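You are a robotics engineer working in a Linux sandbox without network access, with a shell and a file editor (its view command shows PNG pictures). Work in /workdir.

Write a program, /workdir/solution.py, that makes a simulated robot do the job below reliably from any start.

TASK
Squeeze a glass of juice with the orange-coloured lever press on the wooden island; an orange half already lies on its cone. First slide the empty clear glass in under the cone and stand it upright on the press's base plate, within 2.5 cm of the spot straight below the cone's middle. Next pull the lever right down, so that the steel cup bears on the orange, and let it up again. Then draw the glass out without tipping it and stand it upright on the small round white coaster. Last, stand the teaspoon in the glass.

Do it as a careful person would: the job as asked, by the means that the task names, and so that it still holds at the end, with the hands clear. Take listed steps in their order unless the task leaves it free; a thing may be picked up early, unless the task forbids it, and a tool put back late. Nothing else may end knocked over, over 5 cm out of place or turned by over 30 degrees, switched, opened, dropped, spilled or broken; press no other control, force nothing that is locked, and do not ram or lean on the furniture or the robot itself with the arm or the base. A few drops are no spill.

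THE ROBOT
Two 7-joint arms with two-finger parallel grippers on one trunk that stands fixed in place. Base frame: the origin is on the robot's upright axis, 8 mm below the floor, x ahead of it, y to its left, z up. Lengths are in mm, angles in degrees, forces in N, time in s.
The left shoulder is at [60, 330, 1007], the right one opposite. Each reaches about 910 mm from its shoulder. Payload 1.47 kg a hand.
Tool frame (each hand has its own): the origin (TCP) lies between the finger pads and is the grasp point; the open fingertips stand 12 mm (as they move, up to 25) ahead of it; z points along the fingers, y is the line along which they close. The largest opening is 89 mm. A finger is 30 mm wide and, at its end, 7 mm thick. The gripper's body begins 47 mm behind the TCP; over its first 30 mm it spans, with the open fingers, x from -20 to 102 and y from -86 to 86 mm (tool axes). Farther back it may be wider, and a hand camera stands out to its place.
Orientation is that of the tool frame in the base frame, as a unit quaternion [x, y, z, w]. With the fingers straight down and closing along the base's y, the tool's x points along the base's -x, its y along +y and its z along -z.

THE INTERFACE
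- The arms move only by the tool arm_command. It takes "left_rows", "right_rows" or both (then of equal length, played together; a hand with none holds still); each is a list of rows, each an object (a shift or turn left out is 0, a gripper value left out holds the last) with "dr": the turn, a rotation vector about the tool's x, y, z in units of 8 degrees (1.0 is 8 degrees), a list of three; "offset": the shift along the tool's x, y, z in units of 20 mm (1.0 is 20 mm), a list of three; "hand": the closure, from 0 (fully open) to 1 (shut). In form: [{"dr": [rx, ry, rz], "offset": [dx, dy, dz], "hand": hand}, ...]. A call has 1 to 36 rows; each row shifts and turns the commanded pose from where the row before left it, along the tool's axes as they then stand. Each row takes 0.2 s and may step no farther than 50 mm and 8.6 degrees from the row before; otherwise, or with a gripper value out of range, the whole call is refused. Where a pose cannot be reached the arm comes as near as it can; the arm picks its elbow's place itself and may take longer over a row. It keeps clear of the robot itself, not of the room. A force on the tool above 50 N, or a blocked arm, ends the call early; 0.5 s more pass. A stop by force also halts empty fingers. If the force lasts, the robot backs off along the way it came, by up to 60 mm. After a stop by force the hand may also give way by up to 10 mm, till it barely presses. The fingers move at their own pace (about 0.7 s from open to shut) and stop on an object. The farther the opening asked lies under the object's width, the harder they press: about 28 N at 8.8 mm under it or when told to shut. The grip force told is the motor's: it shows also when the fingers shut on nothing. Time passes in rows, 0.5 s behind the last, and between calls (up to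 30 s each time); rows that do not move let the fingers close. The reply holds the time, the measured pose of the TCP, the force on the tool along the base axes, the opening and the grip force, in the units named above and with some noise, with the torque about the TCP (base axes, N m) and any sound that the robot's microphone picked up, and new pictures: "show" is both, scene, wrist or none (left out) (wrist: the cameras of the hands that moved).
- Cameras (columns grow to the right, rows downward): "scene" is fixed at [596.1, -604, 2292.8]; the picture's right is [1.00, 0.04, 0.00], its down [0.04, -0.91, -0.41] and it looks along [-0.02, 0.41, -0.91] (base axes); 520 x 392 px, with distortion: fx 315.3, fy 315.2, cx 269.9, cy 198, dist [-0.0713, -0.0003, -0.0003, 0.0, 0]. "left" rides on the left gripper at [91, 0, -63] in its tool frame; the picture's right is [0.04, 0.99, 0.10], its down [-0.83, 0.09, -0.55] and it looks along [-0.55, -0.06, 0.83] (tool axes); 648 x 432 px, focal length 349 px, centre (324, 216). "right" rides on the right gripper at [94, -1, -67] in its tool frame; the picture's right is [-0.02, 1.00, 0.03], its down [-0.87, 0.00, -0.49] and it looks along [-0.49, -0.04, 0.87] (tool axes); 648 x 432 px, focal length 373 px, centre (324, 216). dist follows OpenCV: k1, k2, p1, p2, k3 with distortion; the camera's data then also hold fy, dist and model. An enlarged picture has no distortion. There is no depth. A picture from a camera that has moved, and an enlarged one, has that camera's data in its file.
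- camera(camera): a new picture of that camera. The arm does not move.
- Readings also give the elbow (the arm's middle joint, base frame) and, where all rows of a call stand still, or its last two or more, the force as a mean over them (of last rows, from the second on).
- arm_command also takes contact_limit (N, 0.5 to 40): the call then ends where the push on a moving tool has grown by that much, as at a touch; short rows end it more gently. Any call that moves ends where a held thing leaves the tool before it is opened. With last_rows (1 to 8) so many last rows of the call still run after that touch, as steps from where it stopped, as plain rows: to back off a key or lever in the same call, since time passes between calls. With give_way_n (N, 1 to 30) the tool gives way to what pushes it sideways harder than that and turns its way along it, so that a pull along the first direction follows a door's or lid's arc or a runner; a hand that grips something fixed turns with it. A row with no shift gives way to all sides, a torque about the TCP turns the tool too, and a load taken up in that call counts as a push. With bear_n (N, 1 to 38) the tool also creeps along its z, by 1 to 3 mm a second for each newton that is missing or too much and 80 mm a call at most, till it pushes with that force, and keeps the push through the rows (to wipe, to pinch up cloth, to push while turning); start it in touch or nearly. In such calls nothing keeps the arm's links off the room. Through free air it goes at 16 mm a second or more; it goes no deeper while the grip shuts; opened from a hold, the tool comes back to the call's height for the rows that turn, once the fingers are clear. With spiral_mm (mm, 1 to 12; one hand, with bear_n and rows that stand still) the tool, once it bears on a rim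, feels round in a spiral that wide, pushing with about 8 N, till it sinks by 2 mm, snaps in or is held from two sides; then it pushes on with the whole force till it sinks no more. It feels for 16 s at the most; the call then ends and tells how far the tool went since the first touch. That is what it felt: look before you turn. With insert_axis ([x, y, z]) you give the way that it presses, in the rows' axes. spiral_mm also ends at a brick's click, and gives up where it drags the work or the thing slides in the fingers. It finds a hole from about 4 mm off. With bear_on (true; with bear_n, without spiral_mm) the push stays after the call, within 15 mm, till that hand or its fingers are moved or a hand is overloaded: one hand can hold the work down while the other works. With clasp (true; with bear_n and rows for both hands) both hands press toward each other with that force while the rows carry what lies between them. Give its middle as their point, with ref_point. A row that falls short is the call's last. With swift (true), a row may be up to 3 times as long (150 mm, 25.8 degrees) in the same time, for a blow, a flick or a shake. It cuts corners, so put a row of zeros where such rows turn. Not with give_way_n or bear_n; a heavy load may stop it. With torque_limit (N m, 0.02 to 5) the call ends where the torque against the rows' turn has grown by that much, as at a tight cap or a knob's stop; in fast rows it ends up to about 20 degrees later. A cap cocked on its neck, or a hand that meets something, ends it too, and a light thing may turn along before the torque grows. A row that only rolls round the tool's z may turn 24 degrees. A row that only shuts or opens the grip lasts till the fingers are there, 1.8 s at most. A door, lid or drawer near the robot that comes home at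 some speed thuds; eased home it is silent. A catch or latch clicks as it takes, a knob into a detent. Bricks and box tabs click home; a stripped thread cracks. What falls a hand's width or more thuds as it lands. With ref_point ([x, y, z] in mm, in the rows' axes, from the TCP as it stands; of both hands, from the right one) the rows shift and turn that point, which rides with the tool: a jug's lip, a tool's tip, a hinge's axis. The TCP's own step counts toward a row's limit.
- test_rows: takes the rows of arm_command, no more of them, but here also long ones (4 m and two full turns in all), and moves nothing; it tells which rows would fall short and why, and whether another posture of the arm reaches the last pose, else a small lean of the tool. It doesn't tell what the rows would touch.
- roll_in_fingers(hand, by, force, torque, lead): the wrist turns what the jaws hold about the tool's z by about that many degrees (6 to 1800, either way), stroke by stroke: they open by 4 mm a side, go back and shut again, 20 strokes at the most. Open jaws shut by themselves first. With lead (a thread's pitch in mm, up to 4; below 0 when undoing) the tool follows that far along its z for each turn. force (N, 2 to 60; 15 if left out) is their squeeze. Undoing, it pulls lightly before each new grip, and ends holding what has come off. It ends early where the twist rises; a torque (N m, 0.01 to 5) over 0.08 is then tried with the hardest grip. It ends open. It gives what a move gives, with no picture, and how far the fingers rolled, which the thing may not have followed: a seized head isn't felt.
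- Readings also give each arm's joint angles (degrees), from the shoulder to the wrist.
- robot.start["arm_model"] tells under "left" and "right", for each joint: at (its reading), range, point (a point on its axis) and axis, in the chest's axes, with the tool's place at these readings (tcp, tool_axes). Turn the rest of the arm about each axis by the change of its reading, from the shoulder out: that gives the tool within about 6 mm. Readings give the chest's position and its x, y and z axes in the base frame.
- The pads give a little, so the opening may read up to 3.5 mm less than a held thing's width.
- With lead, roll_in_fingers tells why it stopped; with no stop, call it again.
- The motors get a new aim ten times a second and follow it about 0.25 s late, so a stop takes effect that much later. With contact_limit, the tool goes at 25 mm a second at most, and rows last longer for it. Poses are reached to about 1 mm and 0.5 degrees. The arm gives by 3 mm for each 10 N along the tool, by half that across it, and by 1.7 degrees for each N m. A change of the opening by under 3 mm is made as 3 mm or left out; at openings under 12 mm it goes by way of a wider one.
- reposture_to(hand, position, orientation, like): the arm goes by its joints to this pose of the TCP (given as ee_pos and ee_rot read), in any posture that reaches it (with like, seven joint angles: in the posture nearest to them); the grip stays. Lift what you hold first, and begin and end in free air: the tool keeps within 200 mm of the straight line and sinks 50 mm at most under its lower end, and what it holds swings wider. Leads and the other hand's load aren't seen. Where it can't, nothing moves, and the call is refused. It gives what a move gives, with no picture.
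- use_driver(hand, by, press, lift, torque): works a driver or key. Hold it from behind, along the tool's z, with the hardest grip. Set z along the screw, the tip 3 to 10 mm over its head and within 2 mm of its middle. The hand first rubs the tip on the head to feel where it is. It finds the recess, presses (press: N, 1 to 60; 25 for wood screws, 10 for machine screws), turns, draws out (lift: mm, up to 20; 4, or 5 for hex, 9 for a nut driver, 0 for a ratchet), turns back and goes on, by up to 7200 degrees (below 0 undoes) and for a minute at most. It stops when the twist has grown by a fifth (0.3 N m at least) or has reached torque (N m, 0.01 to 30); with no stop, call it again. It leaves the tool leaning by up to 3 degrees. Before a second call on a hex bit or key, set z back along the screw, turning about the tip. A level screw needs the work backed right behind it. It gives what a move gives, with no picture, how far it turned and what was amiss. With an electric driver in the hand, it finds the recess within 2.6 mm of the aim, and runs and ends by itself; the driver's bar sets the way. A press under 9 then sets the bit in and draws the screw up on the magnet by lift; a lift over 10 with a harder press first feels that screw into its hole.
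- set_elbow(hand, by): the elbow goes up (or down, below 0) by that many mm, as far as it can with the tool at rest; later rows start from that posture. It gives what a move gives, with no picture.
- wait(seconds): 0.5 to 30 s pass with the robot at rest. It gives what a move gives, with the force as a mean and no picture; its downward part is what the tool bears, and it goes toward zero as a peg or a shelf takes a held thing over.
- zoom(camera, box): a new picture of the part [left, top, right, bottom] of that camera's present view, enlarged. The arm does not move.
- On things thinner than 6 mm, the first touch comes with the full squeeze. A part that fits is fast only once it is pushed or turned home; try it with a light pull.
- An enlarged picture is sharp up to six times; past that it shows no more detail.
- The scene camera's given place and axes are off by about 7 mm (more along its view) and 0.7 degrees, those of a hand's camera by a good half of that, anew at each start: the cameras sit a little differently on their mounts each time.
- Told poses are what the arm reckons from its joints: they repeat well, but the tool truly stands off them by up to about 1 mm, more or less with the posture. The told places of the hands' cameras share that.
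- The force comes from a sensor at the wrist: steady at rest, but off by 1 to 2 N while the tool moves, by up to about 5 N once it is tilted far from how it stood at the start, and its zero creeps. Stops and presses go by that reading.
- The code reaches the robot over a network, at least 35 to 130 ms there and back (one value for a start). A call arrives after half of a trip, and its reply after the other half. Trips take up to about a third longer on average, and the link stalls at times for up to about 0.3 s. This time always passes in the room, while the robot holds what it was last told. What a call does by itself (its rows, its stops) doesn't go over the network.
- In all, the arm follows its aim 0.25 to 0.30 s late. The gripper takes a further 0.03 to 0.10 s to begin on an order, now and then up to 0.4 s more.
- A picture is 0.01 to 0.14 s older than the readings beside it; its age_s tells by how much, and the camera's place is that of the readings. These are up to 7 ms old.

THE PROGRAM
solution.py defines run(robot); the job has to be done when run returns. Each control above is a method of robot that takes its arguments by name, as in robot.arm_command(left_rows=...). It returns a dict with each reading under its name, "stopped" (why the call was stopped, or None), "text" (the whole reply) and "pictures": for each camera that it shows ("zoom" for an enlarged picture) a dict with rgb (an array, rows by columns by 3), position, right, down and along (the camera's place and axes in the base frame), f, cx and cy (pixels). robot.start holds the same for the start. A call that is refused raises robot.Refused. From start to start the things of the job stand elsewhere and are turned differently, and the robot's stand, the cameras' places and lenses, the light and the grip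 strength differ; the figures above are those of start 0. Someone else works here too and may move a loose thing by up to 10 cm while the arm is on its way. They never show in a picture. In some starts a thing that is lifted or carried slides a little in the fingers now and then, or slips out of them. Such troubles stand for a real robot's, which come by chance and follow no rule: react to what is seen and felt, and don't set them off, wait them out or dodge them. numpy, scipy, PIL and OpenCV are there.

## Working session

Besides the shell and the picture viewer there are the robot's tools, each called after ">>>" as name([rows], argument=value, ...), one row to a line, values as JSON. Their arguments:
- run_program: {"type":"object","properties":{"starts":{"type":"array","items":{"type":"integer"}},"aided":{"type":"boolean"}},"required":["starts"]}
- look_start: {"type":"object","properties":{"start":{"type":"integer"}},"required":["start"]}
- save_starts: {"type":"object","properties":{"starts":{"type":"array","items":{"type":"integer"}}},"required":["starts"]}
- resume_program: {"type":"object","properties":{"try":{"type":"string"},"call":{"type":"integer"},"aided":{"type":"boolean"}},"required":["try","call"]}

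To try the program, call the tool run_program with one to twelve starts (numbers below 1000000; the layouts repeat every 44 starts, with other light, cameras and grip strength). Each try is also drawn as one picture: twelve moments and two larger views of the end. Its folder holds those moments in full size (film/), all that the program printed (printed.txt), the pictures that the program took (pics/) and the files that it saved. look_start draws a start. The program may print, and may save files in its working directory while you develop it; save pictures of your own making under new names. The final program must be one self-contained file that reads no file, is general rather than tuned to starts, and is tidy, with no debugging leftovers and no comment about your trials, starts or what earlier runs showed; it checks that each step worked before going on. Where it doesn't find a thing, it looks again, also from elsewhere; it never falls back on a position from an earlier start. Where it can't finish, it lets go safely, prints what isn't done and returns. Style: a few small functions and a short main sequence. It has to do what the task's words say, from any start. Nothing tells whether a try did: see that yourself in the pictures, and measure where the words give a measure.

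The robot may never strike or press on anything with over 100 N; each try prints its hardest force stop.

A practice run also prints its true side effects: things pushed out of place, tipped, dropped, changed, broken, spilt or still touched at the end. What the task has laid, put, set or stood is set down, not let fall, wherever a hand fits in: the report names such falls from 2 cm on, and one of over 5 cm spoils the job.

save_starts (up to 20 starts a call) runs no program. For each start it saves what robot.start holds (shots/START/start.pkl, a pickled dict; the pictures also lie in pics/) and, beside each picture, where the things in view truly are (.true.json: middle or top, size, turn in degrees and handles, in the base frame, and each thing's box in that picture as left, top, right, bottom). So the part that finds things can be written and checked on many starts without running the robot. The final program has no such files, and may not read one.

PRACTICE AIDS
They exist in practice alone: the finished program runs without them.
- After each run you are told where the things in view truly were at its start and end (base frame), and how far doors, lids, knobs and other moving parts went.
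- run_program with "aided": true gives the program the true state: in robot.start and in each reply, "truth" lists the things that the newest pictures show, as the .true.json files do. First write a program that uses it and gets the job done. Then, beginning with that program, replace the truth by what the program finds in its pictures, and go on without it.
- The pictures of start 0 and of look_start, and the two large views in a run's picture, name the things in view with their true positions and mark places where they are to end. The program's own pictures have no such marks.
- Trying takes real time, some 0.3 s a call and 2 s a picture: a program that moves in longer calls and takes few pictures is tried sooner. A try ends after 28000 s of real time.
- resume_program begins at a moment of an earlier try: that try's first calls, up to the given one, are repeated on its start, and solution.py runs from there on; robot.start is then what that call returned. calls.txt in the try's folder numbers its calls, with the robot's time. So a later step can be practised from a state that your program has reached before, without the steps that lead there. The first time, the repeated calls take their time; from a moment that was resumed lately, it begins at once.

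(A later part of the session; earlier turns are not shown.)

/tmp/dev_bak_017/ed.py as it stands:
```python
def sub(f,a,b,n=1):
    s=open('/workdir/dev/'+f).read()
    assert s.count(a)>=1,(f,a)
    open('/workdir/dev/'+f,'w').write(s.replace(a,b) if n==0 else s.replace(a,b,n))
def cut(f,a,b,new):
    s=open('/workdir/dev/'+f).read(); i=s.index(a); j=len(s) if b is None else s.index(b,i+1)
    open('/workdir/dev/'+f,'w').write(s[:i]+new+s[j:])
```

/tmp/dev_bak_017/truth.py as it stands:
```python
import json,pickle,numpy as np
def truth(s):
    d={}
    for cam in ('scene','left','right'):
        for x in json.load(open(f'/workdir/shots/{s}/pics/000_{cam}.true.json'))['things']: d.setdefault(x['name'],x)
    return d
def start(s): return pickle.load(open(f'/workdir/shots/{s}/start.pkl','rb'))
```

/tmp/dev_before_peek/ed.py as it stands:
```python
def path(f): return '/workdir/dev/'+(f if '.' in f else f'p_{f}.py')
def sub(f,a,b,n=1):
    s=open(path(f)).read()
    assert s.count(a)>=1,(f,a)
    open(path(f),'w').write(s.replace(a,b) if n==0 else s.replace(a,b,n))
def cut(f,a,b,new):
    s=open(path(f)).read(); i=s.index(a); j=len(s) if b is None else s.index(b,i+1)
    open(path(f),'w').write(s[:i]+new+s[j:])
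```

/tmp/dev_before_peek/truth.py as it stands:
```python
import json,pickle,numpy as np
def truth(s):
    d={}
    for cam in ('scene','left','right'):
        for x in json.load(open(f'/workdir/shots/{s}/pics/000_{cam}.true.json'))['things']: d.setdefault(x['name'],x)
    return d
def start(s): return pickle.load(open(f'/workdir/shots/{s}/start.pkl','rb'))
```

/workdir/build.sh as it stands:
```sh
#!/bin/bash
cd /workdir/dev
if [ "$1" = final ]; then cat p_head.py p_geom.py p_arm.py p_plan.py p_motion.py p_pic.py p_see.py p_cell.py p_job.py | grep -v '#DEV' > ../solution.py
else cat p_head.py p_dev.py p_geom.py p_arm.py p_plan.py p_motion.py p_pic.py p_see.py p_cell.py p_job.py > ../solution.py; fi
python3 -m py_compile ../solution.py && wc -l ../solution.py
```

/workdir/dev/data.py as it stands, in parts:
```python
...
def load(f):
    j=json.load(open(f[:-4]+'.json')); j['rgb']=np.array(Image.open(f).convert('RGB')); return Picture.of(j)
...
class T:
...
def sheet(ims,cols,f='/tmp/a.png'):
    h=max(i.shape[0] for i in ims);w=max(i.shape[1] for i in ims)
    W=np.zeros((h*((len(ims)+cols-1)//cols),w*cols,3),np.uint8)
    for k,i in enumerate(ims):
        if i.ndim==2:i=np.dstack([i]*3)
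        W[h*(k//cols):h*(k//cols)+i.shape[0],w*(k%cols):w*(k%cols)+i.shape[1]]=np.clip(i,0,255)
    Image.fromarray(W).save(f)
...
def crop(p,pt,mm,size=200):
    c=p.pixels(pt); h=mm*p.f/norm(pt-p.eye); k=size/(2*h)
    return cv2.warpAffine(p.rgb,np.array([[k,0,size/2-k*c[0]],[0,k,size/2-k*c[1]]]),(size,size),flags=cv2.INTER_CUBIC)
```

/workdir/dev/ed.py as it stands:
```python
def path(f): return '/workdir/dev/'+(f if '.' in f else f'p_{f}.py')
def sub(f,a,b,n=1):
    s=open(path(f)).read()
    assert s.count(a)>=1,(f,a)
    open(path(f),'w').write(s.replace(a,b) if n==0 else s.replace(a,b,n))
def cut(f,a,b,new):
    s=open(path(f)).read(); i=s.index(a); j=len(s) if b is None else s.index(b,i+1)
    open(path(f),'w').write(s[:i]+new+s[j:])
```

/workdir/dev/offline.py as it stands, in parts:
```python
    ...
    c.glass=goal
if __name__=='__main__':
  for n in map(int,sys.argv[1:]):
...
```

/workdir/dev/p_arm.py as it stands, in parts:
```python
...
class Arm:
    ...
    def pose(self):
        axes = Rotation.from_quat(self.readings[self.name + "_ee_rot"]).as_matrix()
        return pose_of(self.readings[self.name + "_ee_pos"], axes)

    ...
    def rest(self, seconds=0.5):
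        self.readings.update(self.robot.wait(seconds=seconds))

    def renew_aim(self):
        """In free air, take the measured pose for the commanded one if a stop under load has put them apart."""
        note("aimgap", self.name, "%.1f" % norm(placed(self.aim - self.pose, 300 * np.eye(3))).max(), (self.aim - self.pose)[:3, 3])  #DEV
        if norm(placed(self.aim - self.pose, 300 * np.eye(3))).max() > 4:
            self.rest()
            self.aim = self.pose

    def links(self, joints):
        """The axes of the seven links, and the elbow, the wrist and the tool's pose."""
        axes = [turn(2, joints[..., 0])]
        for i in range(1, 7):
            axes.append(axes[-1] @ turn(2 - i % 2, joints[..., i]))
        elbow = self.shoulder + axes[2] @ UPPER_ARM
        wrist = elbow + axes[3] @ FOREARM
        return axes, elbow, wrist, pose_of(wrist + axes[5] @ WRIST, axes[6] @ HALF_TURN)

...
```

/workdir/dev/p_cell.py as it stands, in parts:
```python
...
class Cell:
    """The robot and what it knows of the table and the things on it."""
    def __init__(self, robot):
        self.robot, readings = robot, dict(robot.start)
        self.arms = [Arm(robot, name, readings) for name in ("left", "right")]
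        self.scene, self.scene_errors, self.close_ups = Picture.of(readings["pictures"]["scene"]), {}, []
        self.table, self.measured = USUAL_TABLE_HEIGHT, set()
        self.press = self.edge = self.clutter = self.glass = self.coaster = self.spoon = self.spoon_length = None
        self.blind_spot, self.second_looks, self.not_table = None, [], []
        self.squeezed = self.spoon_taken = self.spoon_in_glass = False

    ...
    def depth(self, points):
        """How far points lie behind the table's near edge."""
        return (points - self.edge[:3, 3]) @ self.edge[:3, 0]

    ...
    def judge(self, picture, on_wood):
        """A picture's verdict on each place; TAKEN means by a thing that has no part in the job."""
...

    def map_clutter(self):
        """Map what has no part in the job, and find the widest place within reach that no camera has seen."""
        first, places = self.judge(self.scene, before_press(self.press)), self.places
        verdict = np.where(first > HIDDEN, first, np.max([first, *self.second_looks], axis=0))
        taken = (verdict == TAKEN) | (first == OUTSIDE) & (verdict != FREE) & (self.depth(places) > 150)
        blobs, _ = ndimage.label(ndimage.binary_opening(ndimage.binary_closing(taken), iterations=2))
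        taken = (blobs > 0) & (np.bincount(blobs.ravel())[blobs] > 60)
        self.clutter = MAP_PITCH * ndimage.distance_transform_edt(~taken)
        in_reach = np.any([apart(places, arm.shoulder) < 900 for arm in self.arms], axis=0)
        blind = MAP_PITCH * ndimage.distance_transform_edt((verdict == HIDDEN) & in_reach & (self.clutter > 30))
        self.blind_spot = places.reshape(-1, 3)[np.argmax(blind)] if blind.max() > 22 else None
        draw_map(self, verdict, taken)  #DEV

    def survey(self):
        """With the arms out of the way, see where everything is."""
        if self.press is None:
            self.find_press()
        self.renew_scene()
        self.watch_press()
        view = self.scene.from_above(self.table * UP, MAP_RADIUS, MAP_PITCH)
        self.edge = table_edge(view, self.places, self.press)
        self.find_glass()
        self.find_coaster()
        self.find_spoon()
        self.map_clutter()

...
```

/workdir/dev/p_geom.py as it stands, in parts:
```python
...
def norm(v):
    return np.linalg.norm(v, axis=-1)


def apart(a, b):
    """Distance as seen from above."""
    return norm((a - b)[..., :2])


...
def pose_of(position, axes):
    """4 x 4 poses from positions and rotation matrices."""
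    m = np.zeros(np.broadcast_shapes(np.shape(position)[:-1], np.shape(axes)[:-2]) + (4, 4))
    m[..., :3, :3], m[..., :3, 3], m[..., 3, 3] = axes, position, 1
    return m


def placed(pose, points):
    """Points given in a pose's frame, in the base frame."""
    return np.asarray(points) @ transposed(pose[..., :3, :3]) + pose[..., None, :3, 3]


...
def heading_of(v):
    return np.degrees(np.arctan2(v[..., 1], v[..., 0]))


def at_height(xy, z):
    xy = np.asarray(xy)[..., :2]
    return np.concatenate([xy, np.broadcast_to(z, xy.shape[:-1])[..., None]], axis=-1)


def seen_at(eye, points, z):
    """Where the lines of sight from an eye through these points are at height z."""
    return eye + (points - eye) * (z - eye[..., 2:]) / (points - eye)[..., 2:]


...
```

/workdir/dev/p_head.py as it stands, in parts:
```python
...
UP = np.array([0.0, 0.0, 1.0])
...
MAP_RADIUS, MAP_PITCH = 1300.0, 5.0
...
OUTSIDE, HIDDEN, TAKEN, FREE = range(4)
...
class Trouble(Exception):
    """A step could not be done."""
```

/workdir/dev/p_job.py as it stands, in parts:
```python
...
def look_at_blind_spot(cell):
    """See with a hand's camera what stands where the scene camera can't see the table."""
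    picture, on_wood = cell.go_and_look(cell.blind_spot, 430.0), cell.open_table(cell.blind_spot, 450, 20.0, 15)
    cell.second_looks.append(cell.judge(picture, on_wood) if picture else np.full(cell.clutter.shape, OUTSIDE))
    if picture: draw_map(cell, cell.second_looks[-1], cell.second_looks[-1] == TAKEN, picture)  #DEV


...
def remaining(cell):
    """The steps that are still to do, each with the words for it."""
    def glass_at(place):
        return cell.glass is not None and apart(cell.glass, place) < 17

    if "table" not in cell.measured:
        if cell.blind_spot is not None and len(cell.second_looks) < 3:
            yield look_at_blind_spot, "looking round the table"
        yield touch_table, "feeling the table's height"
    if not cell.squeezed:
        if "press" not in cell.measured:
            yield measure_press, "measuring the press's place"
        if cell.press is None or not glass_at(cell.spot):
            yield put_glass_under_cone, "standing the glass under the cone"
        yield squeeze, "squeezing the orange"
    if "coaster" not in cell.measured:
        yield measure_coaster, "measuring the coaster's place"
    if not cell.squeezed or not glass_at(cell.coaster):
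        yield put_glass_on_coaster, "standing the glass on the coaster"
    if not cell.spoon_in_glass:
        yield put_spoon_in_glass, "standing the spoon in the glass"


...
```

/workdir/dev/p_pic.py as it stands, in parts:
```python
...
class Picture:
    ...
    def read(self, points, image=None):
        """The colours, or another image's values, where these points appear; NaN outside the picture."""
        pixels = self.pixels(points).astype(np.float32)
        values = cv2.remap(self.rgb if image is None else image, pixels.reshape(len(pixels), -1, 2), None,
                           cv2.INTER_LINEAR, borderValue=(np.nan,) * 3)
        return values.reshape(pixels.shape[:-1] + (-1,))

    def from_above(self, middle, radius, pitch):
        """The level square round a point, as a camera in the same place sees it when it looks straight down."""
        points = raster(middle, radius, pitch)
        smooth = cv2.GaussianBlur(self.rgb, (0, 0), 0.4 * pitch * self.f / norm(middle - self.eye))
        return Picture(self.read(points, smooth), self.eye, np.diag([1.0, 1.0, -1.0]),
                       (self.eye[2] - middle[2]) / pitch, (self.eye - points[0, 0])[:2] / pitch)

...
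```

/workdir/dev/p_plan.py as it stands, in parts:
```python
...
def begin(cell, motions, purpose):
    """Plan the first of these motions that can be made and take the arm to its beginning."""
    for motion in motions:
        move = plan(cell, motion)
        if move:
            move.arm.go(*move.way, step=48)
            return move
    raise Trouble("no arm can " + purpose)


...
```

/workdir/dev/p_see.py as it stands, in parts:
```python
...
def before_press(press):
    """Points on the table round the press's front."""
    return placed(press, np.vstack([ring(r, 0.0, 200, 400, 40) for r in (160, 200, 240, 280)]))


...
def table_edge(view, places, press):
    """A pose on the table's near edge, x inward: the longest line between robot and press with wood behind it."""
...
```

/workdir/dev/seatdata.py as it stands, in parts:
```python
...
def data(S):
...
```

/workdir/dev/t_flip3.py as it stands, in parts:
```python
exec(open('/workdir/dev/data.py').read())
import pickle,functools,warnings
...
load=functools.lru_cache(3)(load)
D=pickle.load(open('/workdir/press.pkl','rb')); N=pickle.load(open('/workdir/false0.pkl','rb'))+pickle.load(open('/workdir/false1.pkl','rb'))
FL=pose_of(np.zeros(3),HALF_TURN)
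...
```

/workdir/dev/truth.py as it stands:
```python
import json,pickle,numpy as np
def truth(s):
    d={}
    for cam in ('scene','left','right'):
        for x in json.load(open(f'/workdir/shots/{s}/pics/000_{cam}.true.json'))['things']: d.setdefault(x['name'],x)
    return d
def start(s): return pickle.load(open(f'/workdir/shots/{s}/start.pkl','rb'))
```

```bash
cd /workdir; grep -E "STEP|TROUBLE|plan|PLAN|measured|aimgap|table " runs/045_start1052/log.txt | uniq -c | cut -c1-120 | head -32; ls runs/045_start1052; cat dev/p_dev.py; cat runs/045_*/log.txt | grep aimgap | awk '{print $3}' | sort -n | tr '\n' ' '
```

```text
      1 aimgap left 1.9 [-0.2 -0.3 -0. ]
      1 aimgap right 1.3 [0.1 0.2 0.1]
      1 STEP look_at_blind_spot 30.3
      1 plan view_motion left 2.4 400 [-0.27, -0.05, -0.4, -0.53, -0.88, -0.83]
      1 aimgap left 1.0 [-0.2 -0.1  0.7]
      1 STEP touch_table 51.1
      1 plan touch_motion right 0.5 400 [0.8, -0.29, 0.5, -0.59, -0.32, -0.36]
      1 table 903.8 [-0.2  0.   0.1]
      1 aimgap right 2.8 [ 0.9 -0.5 -0.2]
      1 STEP measure_press 75.2
      1 plan view_motion right 4.6 400 [0.05, 0.04, -0.09, -0.92, -0.77, -0.77]
      1 aimgap right 2.3 [ 1.   0.1 -0.9]
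      1 measured press [ 700.5 -393.7  903.8] scene error [-36.4 -17.9   0. ]
      1 STEP put_glass_under_cone 90.5
      1 NOPLAN glass_motion
      1 plan glass_motion right 2.5 400 [0.5, 0.72, -0.74, -0.19, -0.11, -0.73]
      1 aimgap right 1.0 [-0.8  0.2  0. ]
      1 STEP put_glass_under_cone 140.1
      1 plan glass_motion right 2.6 400 [0.67, 0.38, 0.57, 0.02, 0.67, -0.58]
      1 aimgap right 1.0 [-0.5  0.4  0.4]
      1 STEP squeeze 191.2
      1 plan lever_motion right 6.2 400 [-0.48, 0.07, -0.25, -0.21, -0.44, -0.69]
      1 aimgap right 2.4 [ 1.2  0.1 -0.4]
      1 STEP measure_coaster 278.8
      1 plan view_motion right 0.8 400 [0.25, 0.07, 0.91, 0.82, 0.04, -0.43]
      1 aimgap right 1.7 [ 1.2 -0.4 -0.4]
      1 measured coaster [ 382.5 -807.3  903.8] scene error [-28.3  -2.3   0. ]
      1 STEP put_glass_on_coaster 294.1
      6 NOPLAN glass_motion
      1 TROUBLE no arm can carry the glass
      1 STEP put_glass_on_coaster 301.3
      6 NOPLAN glass_motion
calls.txt
film
film.png
log.txt
map1.png
map10.png
map11.png
map12.png
map13.png
map14.png
map2.png
map3.png
map4.png
map5.png
map6.png
map7.png
map8.png
map9.png
pics
printed.txt
solution.py


import time as _time
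np.set_printoptions(precision=1, suppress=True, linewidth=170)
_N = [0]
def note(*a):
    with open("log.txt", "a") as f: print(*[round(float(x), 1) if isinstance(x, (float, np.floating)) else x for x in a], file=f)
def draw_map(cell, verdict, taken, picture=None):
    im = np.nan_to_num((picture or cell.scene).from_above(cell.table * UP, MAP_RADIUS, MAP_PITCH).rgb); im[taken & ~ndimage.binary_erosion(taken)] = [0, 255, 255]
    hid = verdict == HIDDEN; im[hid & ~ndimage.binary_erosion(hid)] = [0, 0, 255]
    im[np.abs(cell.depth(cell.places)) < 3] = [255, 0, 255]
    if cell.blind_spot is not None: im[apart(cell.places, cell.blind_spot) < 12] = [0, 255, 0]
    _N[0] += 1; cv2.imwrite("map%d.png" % _N[0], im[::-1, 220:, ::-1].clip(0, 255).astype(np.uint8))
    return im[::-1, 220:]
0.8 0.9 0.9 0.9 1.0 1.0 1.0 1.1 1.1 1.1 1.2 1.2 1.2 1.3 1.3 1.3 1.3 1.3 1.3 1.3 1.3 1.3 1.3 1.3 1.3 1.4 1.4 1.4 1.4 1.4 1.5 1.5 1.5 1.5 1.5 1.6 1.6 1.6 1.6 1.6 1.6 1.6 1.6 1.6 1.7 1.7 1.7 1.7 1.7 1.8 1.8 1.8 1.8 1.8 1.8 1.9 1.9 1.9 1.9 1.9 2.0 2.0 2.0 2.1 2.1 2.1 2.1 2.2 2.2 2.2 2.2 2.3 2.3 2.3 2.3 2.3 2.3 2.4 2.4 2.4 2.4 2.4 2.5 2.5 2.6 2.6 2.6 2.6 2.7 2.8 2.8 2.8 2.8 2.8 2.9 2.9 3.0 3.0 3.1 3.1 3.2 3.2 3.2 3.2 3.3 3.3 3.3 3.3 3.4 3.4 3.4 3.4 3.4 3.8 3.9 3.9 4.0 4.0 4.1 4.3 4.8 5.0 5.0 5.1 5.4 5.8 7.8 10.5 
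```

View /workdir/runs/045_start1052/film.png

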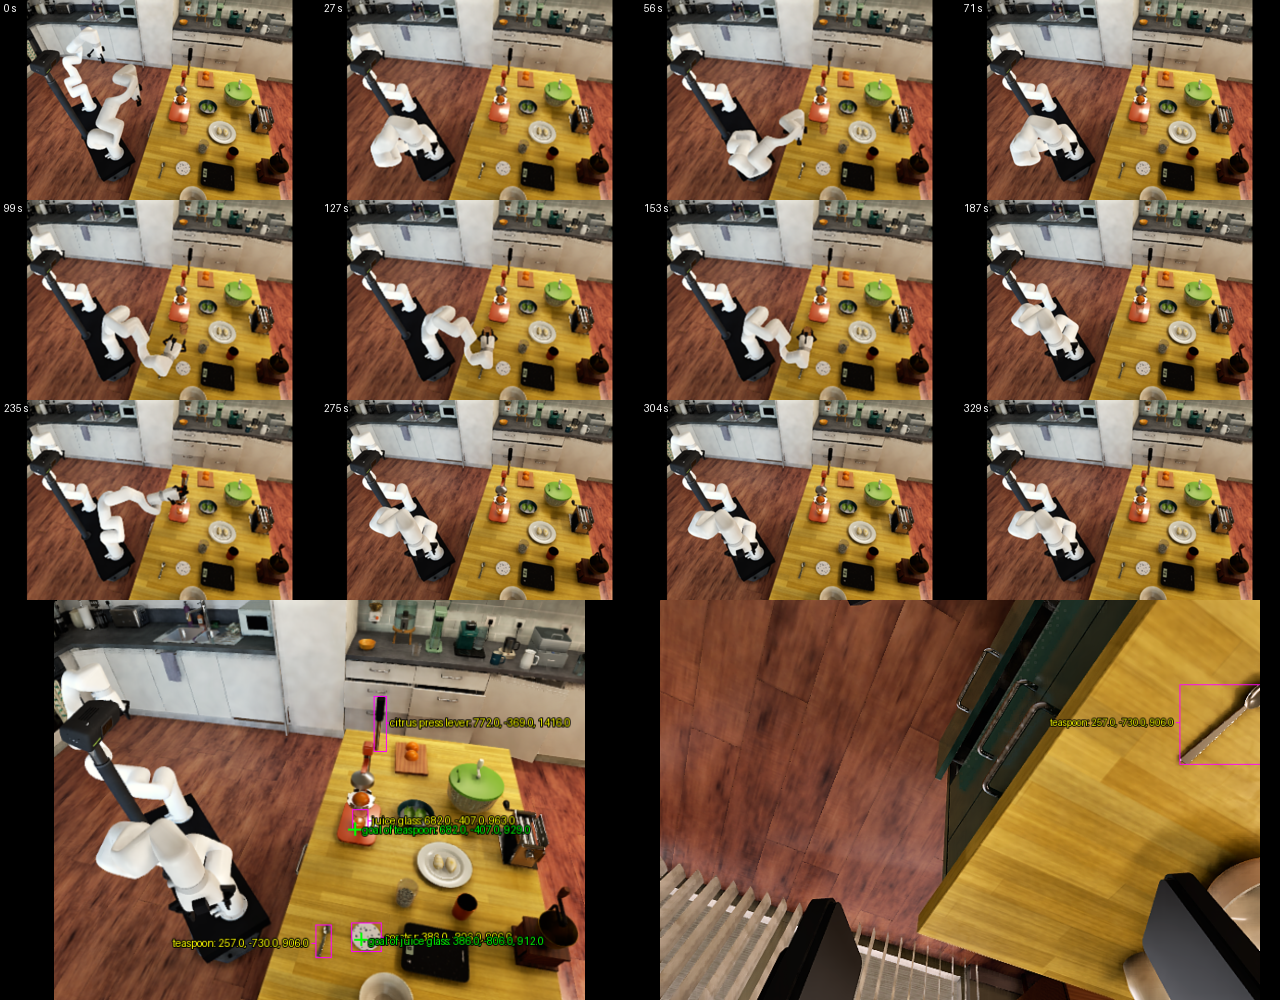

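```bash
cd /workdir && python3 - <<'E'
from PIL import Image
ims=[Image.open(f'runs/045_start1052/map{k}.png').crop((30,200,290,500)).resize((520,600),Image.LANCZOS) for k in (1,2,5,6,8,9)]
W=Image.new('RGB',(1560,1200))
for k,i in enumerate(ims): W.paste(i,(520*(k%3),600*(k//3)))
W.save('pics/m.png')
E
grep -B3 -E "aimgap.* (4\.[0-9]|[5-9]\.[0-9]|10\.5) \[" runs/045_*/log.txt | cut -c10-130 | grep -E "aimgap|>|clear" | head -40
```

```text
start1008/log.txt-   clear [ 377.4 -683.2 1101.6] w 30.2 F [ 0.6  2.  -2.1]
start1008/log.txt:aimgap right 4.3 [2.5 2.  0.6]
start1009/log.txt-      > 326.9 ['stopped in row 14 (left hand): the force on the tool changed by as much as was asked; '
start1009/log.txt:aimgap left 10.5 [ 0.8 -3.3  7.2]
start1010/log.txt-   clear [ 349.2 -770.3 1106.4] w 30.4 F [-0.6  1.4  1.2]
start1010/log.txt:aimgap right 4.8 [ 0.3  2.7 -0.5]
start1012/log.txt-   clear [ 609.2  174.9 1465.8] w 88.9 F [-3.9 -0.1 -1.7]
start1012/log.txt:aimgap left 4.0 [ 1.3  1.4 -0.5]
start1012/log.txt:aimgap right 5.0 [-1.5  1.1  3.1]
start1017/log.txt-      > 148.9 ['stopped in row 6 (left hand): the force on the tool changed by as much as was asked; ']
start1017/log.txt:aimgap left 7.8 [-4.9 -3.6 -2.1]
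start1027/log.txt:aimgap right 4.0 [-0.2 -2.2 -0.8]
start1027/log.txt-      > 335.1 ['stopped in row 12 (right hand): the force on the tool changed by as much as was asked; 
start1027/log.txt:aimgap right 5.8 [-1.3  2.1 -3.1]
start1027/log.txt-   clear [ 307.5 -733.6 1106.8] w 29.5 F [ 1.6  0.1 -1.8]
start1027/log.txt:aimgap right 5.1 [ 0.2 -1.6  2.4]
start1035/log.txt-   clear [ 365.3 -764.  1113.2] w 30.0 F [ 1.8 -1.2  1.8]
start1035/log.txt:aimgap right 5.0 [-1.9 -2.4 -0.4]
start1075/log.txt:aimgap right 4.1 [-3.6 -1.2 -0.1]
start1096/log.txt-   clear [ 427.8 -708.9 1126.1] w 30.4 F [-0.1 -0.2 -0.4]
start1096/log.txt:aimgap right 5.4 [-1.  -1.8  2.5]
```

View /workdir/pics/m.png

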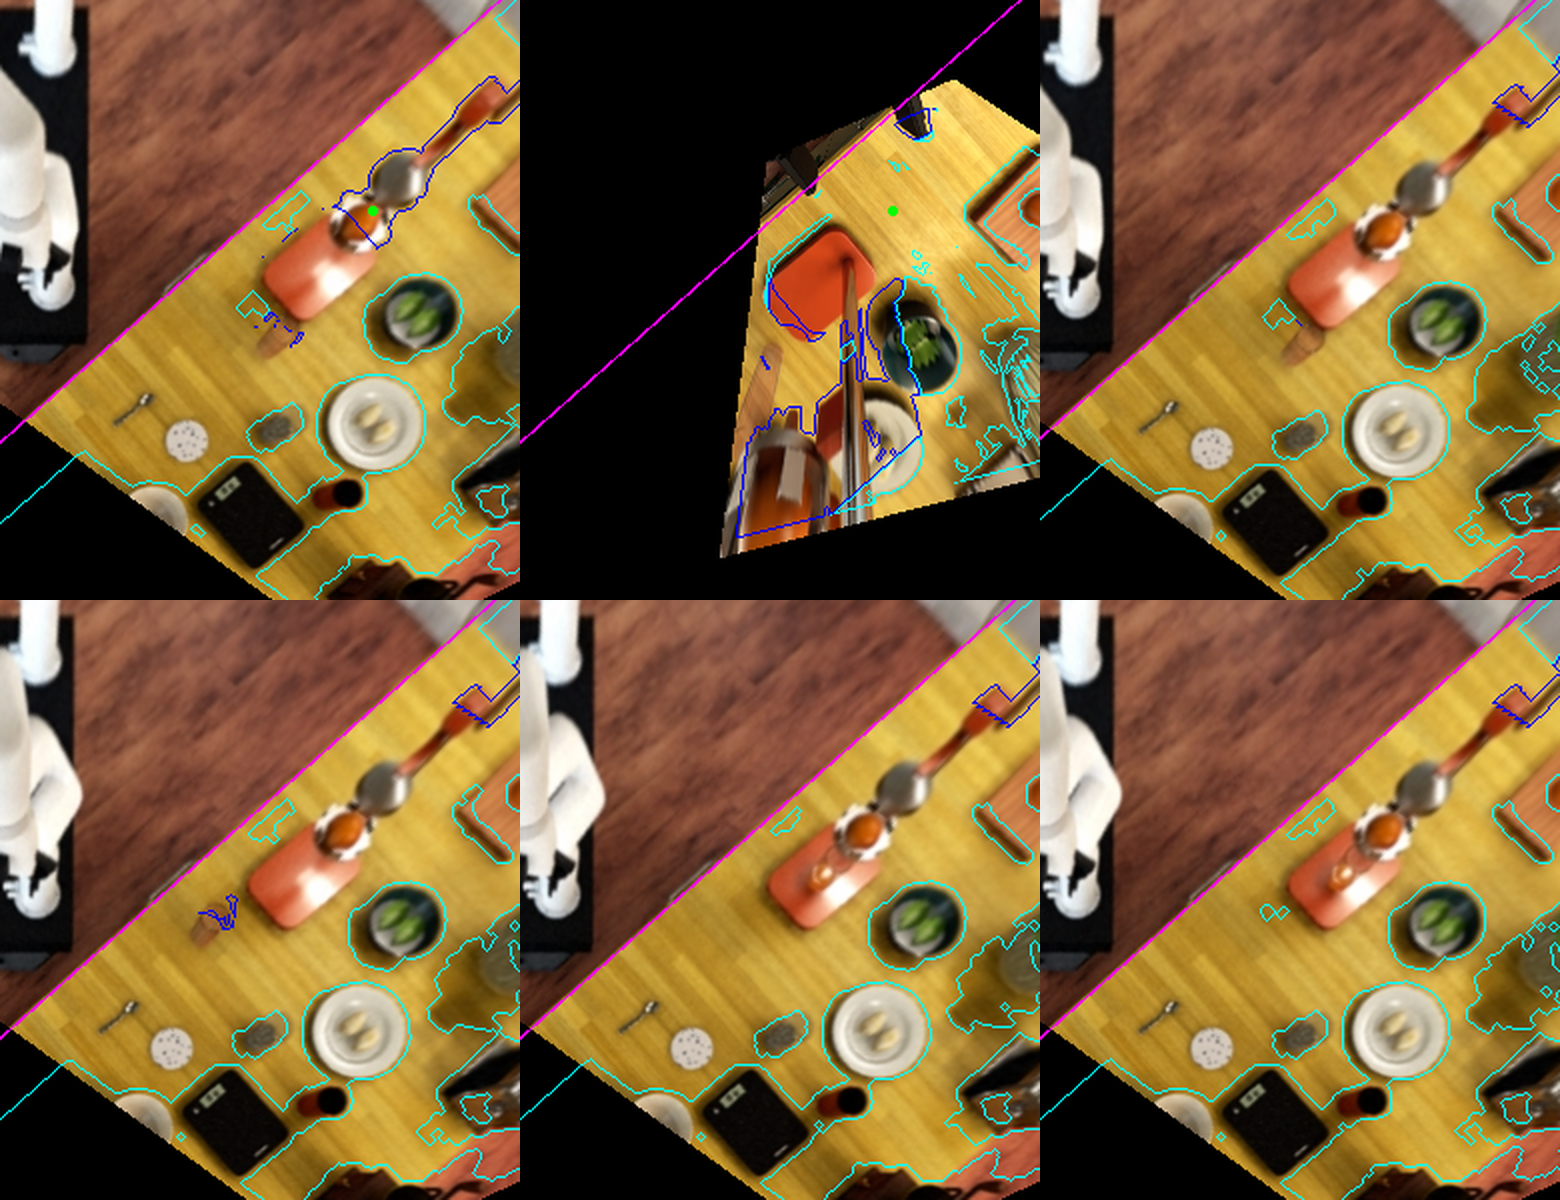

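```bash
cd /workdir && export OMP_NUM_THREADS=1 && cat > dev/t_blobs.py <<'E'
exec(open('/workdir/dev/data.py').read())
import pickle,types,warnings
warnings.simplefilter('ignore')
cv2.setNumThreads(1)
note=lambda *a:None
D=[d for d in pickle.load(open('/workdir/press.pkl','rb')) if d[0]=='scene']
def cell_of(n,pose):
    t=T(n); c=Cell(types.SimpleNamespace(start=start(n)))
    c.table=t.table; c.press=t.press; c.glass=t.glass; c.coaster=t.coaster; c.spoon=pose_of(t.spoon_mid,t.spoon[:3,:3])
    seen=seen_at(c.scene.eye,pose[:3,3]+17*UP,t.table+17)
    c.scene=replace(c.scene,eye=c.scene.eye+at_height((t.press@pose_of([0,20,0],np.eye(3)))[:3,3]-seen,0.0))
    view=c.scene.from_above(c.table*UP,MAP_RADIUS,MAP_PITCH); c.edge=table_edge(view,c.places,c.press)
    return c,view
if __name__=='__main__':
    out={}
    for kind,n,f,pose,*_ in D[int(sys.argv[1])::2]:
        c,view=cell_of(n,pose); got=[]
        draw_map=lambda cell,verdict,taken:got.extend([verdict,taken])
        c.map_clutter()
        near=(c.depth(c.places)>0)&(c.depth(c.places)<480)&np.any([apart(c.places,a.shoulder)<950 for a in c.arms],axis=0)
        out[n]=(got[0].astype(np.int8),got[1],near,np.nan_to_num(view.rgb).astype(np.uint8),heading_of(c.edge[:3,0]),norm(c.edge[:3,3]))
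    pickle.dump(out,open(f'/tmp/blobs{sys.argv[1]}.pkl','wb'))
E
time (python3 dev/t_blobs.py 0 & python3 dev/t_blobs.py 1; wait)
cat > dev/t_blobs2.py <<'E'
exec(open('/workdir/dev/data.py').read())
import pickle
B={**pickle.load(open('/tmp/blobs0.pkl','rb')),**pickle.load(open('/tmp/blobs1.pkl','rb'))}
rows=[]
for n,(v,tk,near,rgb,h,d) in B.items():
    others=[B[m] for m in B if m%44==n%44 and m!=n]
    if abs(h-np.median([o[4] for o in others]+[h]))>3 or abs(d-np.median([o[5] for o in others]+[d]))>30: print('EDGE',n,h,d,[(round(o[4]),round(o[5])) for o in others])
    lab,k=ndimage.label(tk); dist=ndimage.distance_transform_edt(tk)
    for i in range(1,k+1):
        m=lab==i
        if m.sum()>700 or near[m].mean()<0.5: continue
        sup=np.max([np.mean(o[1][m]|(o[0][m]<2)) for o in others])
        ringm=ndimage.binary_dilation(m,iterations=4)&~tk
        L=np.log(rgb+0.3*rgb.mean(axis=-1,keepdims=True)+10)
        dev=np.percentile(norm(L[m]-np.median(L[ringm],axis=0)),85)
        rows.append((n,int(m.sum()),dist[m].max()*5,dev,sup,np.argwhere(m).mean(axis=0),m))
rows.sort(key=lambda r:r[1])
print(len(rows),'false',sum(r[4]<0.3 for r in rows))
ims=[]
for n,a,r,dev,sup,c,m in [r for r in rows if r[1]<260 or r[4]<0.3][:96]:
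    y,x=c.astype(int); im=np.pad(B[n][3],((25,25),(25,25),(0,0)))[y:y+50,x:x+50]; im=cv2.resize(im,(150,150),interpolation=cv2.INTER_CUBIC)
    mm=cv2.resize(np.pad(m,25)[y:y+50,x:x+50].astype(np.uint8),(150,150),interpolation=cv2.INTER_NEAREST)>0
    im[mm&~ndimage.binary_erosion(mm)]=[0,255,255] if sup>=0.3 else [255,0,0]
    cv2.putText(im,f'{n} a{a}',(2,12),0,.45,(255,255,255),1); cv2.putText(im,f'r{r:.0f} d{dev:.2f}',(2,145),0,.45,(255,255,255),1); ims.append(im)
sheet(ims,12,'/workdir/pics/m.png')
E
python3 dev/t_blobs2.py
```

```text
359 false 12
real	1m42.672s
user	3m15.729s
sys	0m3.515s
```

View /workdir/pics/m.png

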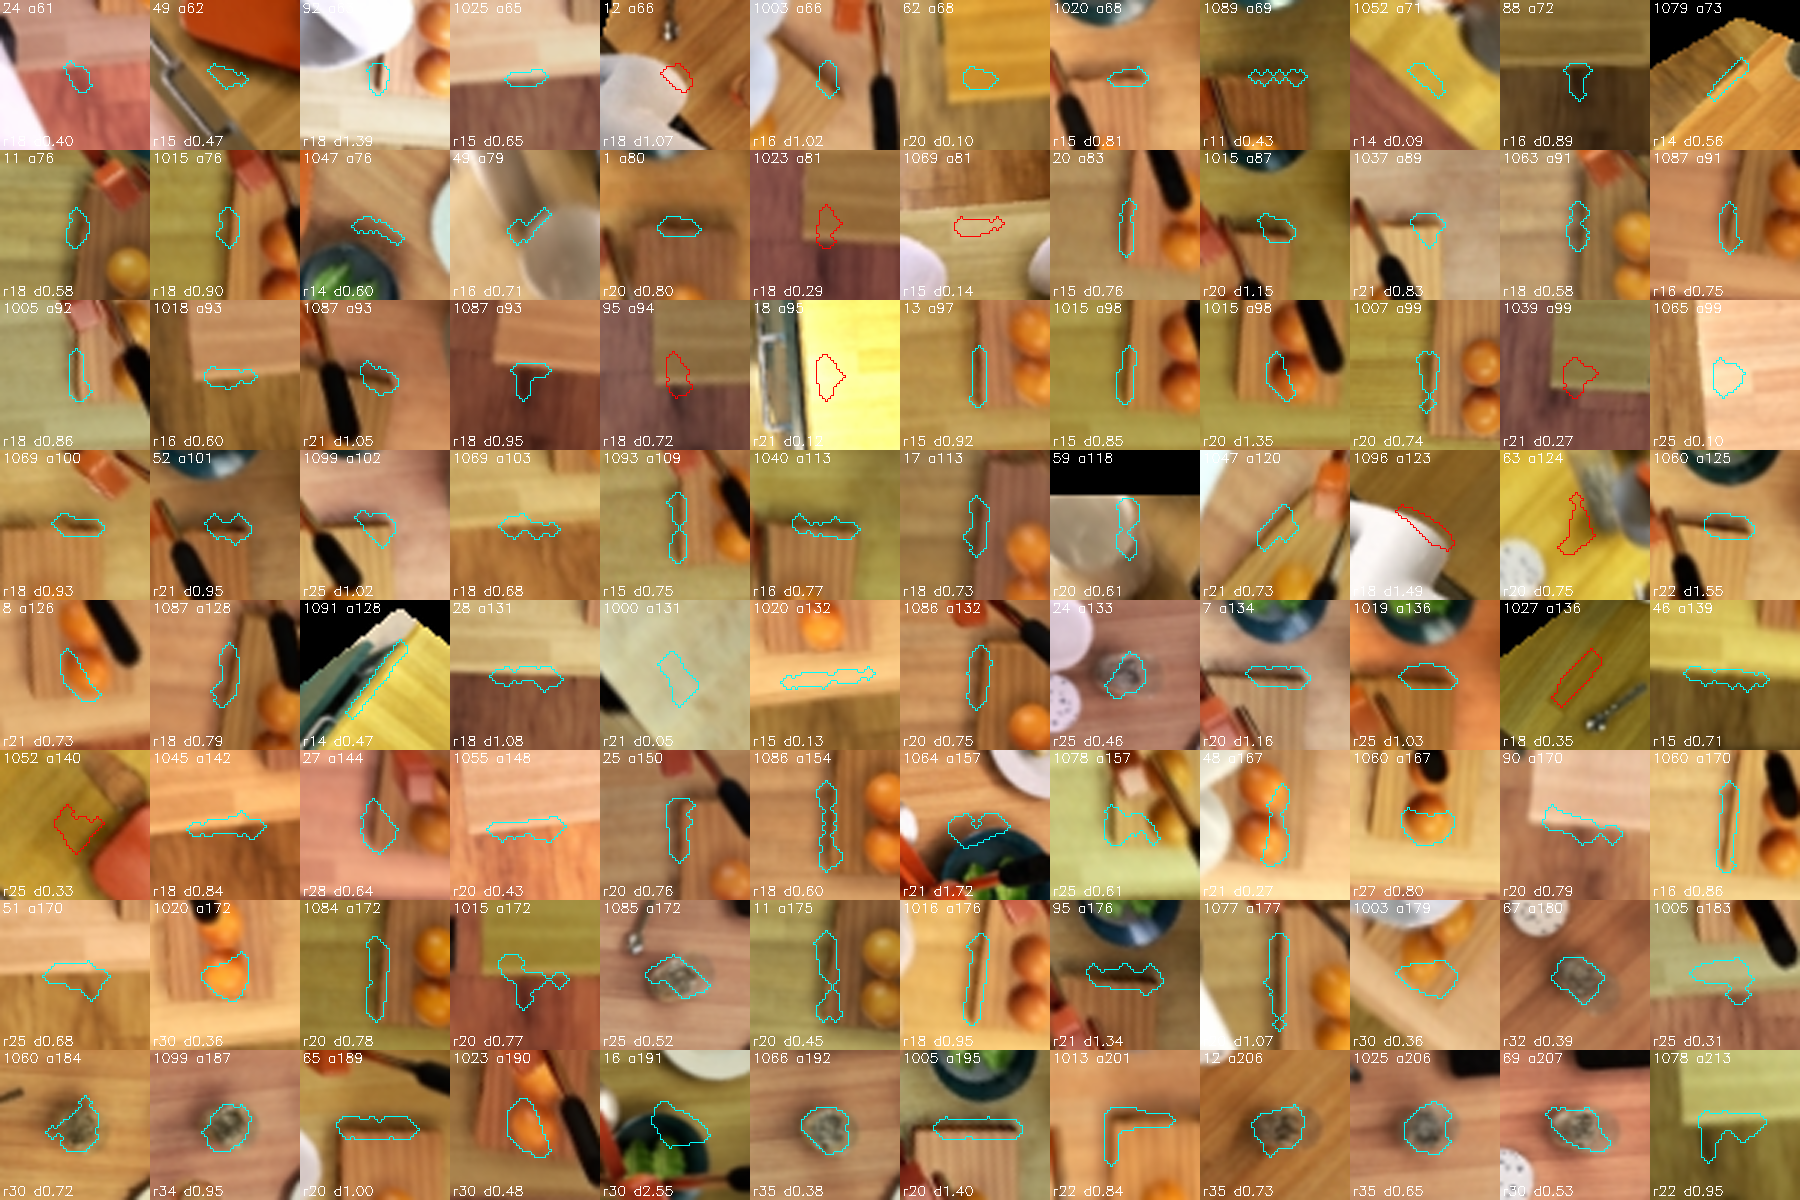

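```bash
cd /workdir && cat > /tmp/p.py <<'E'
exec(open('dev/ed.py').read())
cut('cell','    def map_clutter','    def survey','''    def map_clutter(self):
        """Map what has no part in the job, and find the widest place within reach that no camera has seen.

        Once the arms have been hemmed in, small blots get a look from a hand too, and go if that shows bare wood.
        """
        first, places = self.judge(self.scene, before_press(self.press)), self.places
        second = np.max([np.full_like(first, OUTSIDE), *self.second_looks], axis=0)
        verdict = np.where(first > HIDDEN, first, np.maximum(first, second))
        taken = (verdict == TAKEN) | (first == OUTSIDE) & (verdict != FREE) & (self.depth(places) > 150)
        blots, _ = ndimage.label(ndimage.binary_opening(ndimage.binary_closing(taken), iterations=2))
        size, bare = (np.bincount(blots.ravel(), part.ravel())[blots] for part in (blots > 0, second == FREE))
        doubted = self.hemmed_in & (size < 250)
        taken = (size > 60) & ~(doubted & (bare > 0.75 * size))
        self.clutter = MAP_PITCH * ndimage.distance_transform_edt(~taken)

        in_reach = np.any([apart(places, arm.shoulder) < 900 for arm in self.arms], axis=0)
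        blind = MAP_PITCH * ndimage.distance_transform_edt((verdict == HIDDEN) & in_reach & (self.clutter > 30))
        widest = places.reshape(-1, 3)[np.argmax(blind)] if blind.max() > 22 else None
        unchecked = places[taken & doubted & in_reach & (second <= HIDDEN)]
        self.blind_spot = min(unchecked, key=lambda place: apart(place, self.glass), default=widest)
        draw_map(self, verdict, taken)  #DEV

''')
sub('cell','self.squeezed = self.spoon_taken = self.spoon_in_glass = False','self.hemmed_in = self.squeezed = self.spoon_taken = self.spoon_in_glass = False')
sub('plan','''    raise Trouble("no arm can " + purpose)''','''    cell.hemmed_in = True
    raise Trouble("no arm can " + purpose)''')
sub('job','''    if "table" not in cell.measured:
        if cell.blind_spot is not None and len(cell.second_looks) < 3:
            yield look_at_blind_spot, "looking round the table"
''','''    looks = 3 * ("table" not in cell.measured) + 6 * cell.hemmed_in
    if cell.blind_spot is not None and len(cell.second_looks) < looks and not cell.spoon_in_glass:
        yield look_at_blind_spot, "looking round the table"
    if "table" not in cell.measured:
''')
sub('job','''"""See with a hand's camera what stands where the scene camera can't see the table."""''','''"""See with a hand's camera what stands where the scene camera can't tell."""''')
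cut('arm','    def renew_aim','    def links','''    def renew_aim(self):
        """In free air, take the measured pose for the commanded one if a stop under load has put them apart."""
        self.rest()
        note("aimgap", self.name, "%.1f" % norm(placed(self.aim - self.pose, 300 * np.eye(3))).max(), (self.aim - self.pose)[:3, 3])  #DEV
        if norm(placed(self.aim - self.pose, 300 * np.eye(3))).max() > 4:
            self.aim = self.pose

''')
E
python3 /tmp/p.py && ./build.sh; grep -B12 "TROUBLE" runs/045_start1088/log.txt | cut -c1-150 | grep -v " low "; grep -B22 "aimgap left 7.8" runs/045_start1017/log.txt | grep -v " low \|see" | cut -c1-150
```

```text
1667 ../solution.py
      see glass hand [ 728.3 -402.7  920.8] off [0.7 1.8] h 0.0 size 1.042 score 0.61
   close [ 699.5 -445.5  981.1] w 88.6 F [ 0.5 -0.3 -0.1]
      see glass hand [ 728.5 -404.1  920.8] off [ 0.2 -1.4] h 0.0 size 1.053 score 0.65
   take [ 725.4 -407.   978.8] w 88.6 F [ 0.5 -0.5 -0.1]
   grip 64.1 27.1 [ 0.3 -0.5  0.1]
   lifted [ 725.5 -407.4  987.7] w 64.1 F [ 0.5 -0.2 -2.5]
      > 366.6 ['stopped in row 6 (right hand): the force on the tool changed by as much as was asked; ']
   level 0.0
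      > 367.7 ['stopped in row 2 (right hand): the force on the tool changed by as much as was asked; ']
   down True 11.9 [0.5 0.  0.2]
      see glass hand [ 712.9 -425.1  920.8] off [-0.5  1.2] h 0.0 size 1.061 score 0.60
TROUBLE the right arm stopped: stopped in row 6 (right hand): the force on the tool changed by as much as was asked; the commanded pose now lies on th
   via [ 499.4 -308.6  985.1] w 61.2 F [-0.1  0.2 -1.4]
   entry [ 624.7 -163.6  988.6] w 61.2 F [-0.1  0.3 -1.5]
   entry [ 624.5 -163.8  988.5] w 61.2 F [-0.3  0.2 -1.3]
   over [ 648.3 -239.3  984.6] w 61.2 F [ 0.2  0.3 -1.3]
      > 148.9 ['stopped in row 6 (left hand): the force on the tool changed by as much as was asked; ']
   down True 1.6 [ 0.2 -0.4  0.6]
aimgap left 7.8 [-4.9 -3.6 -2.1]
```

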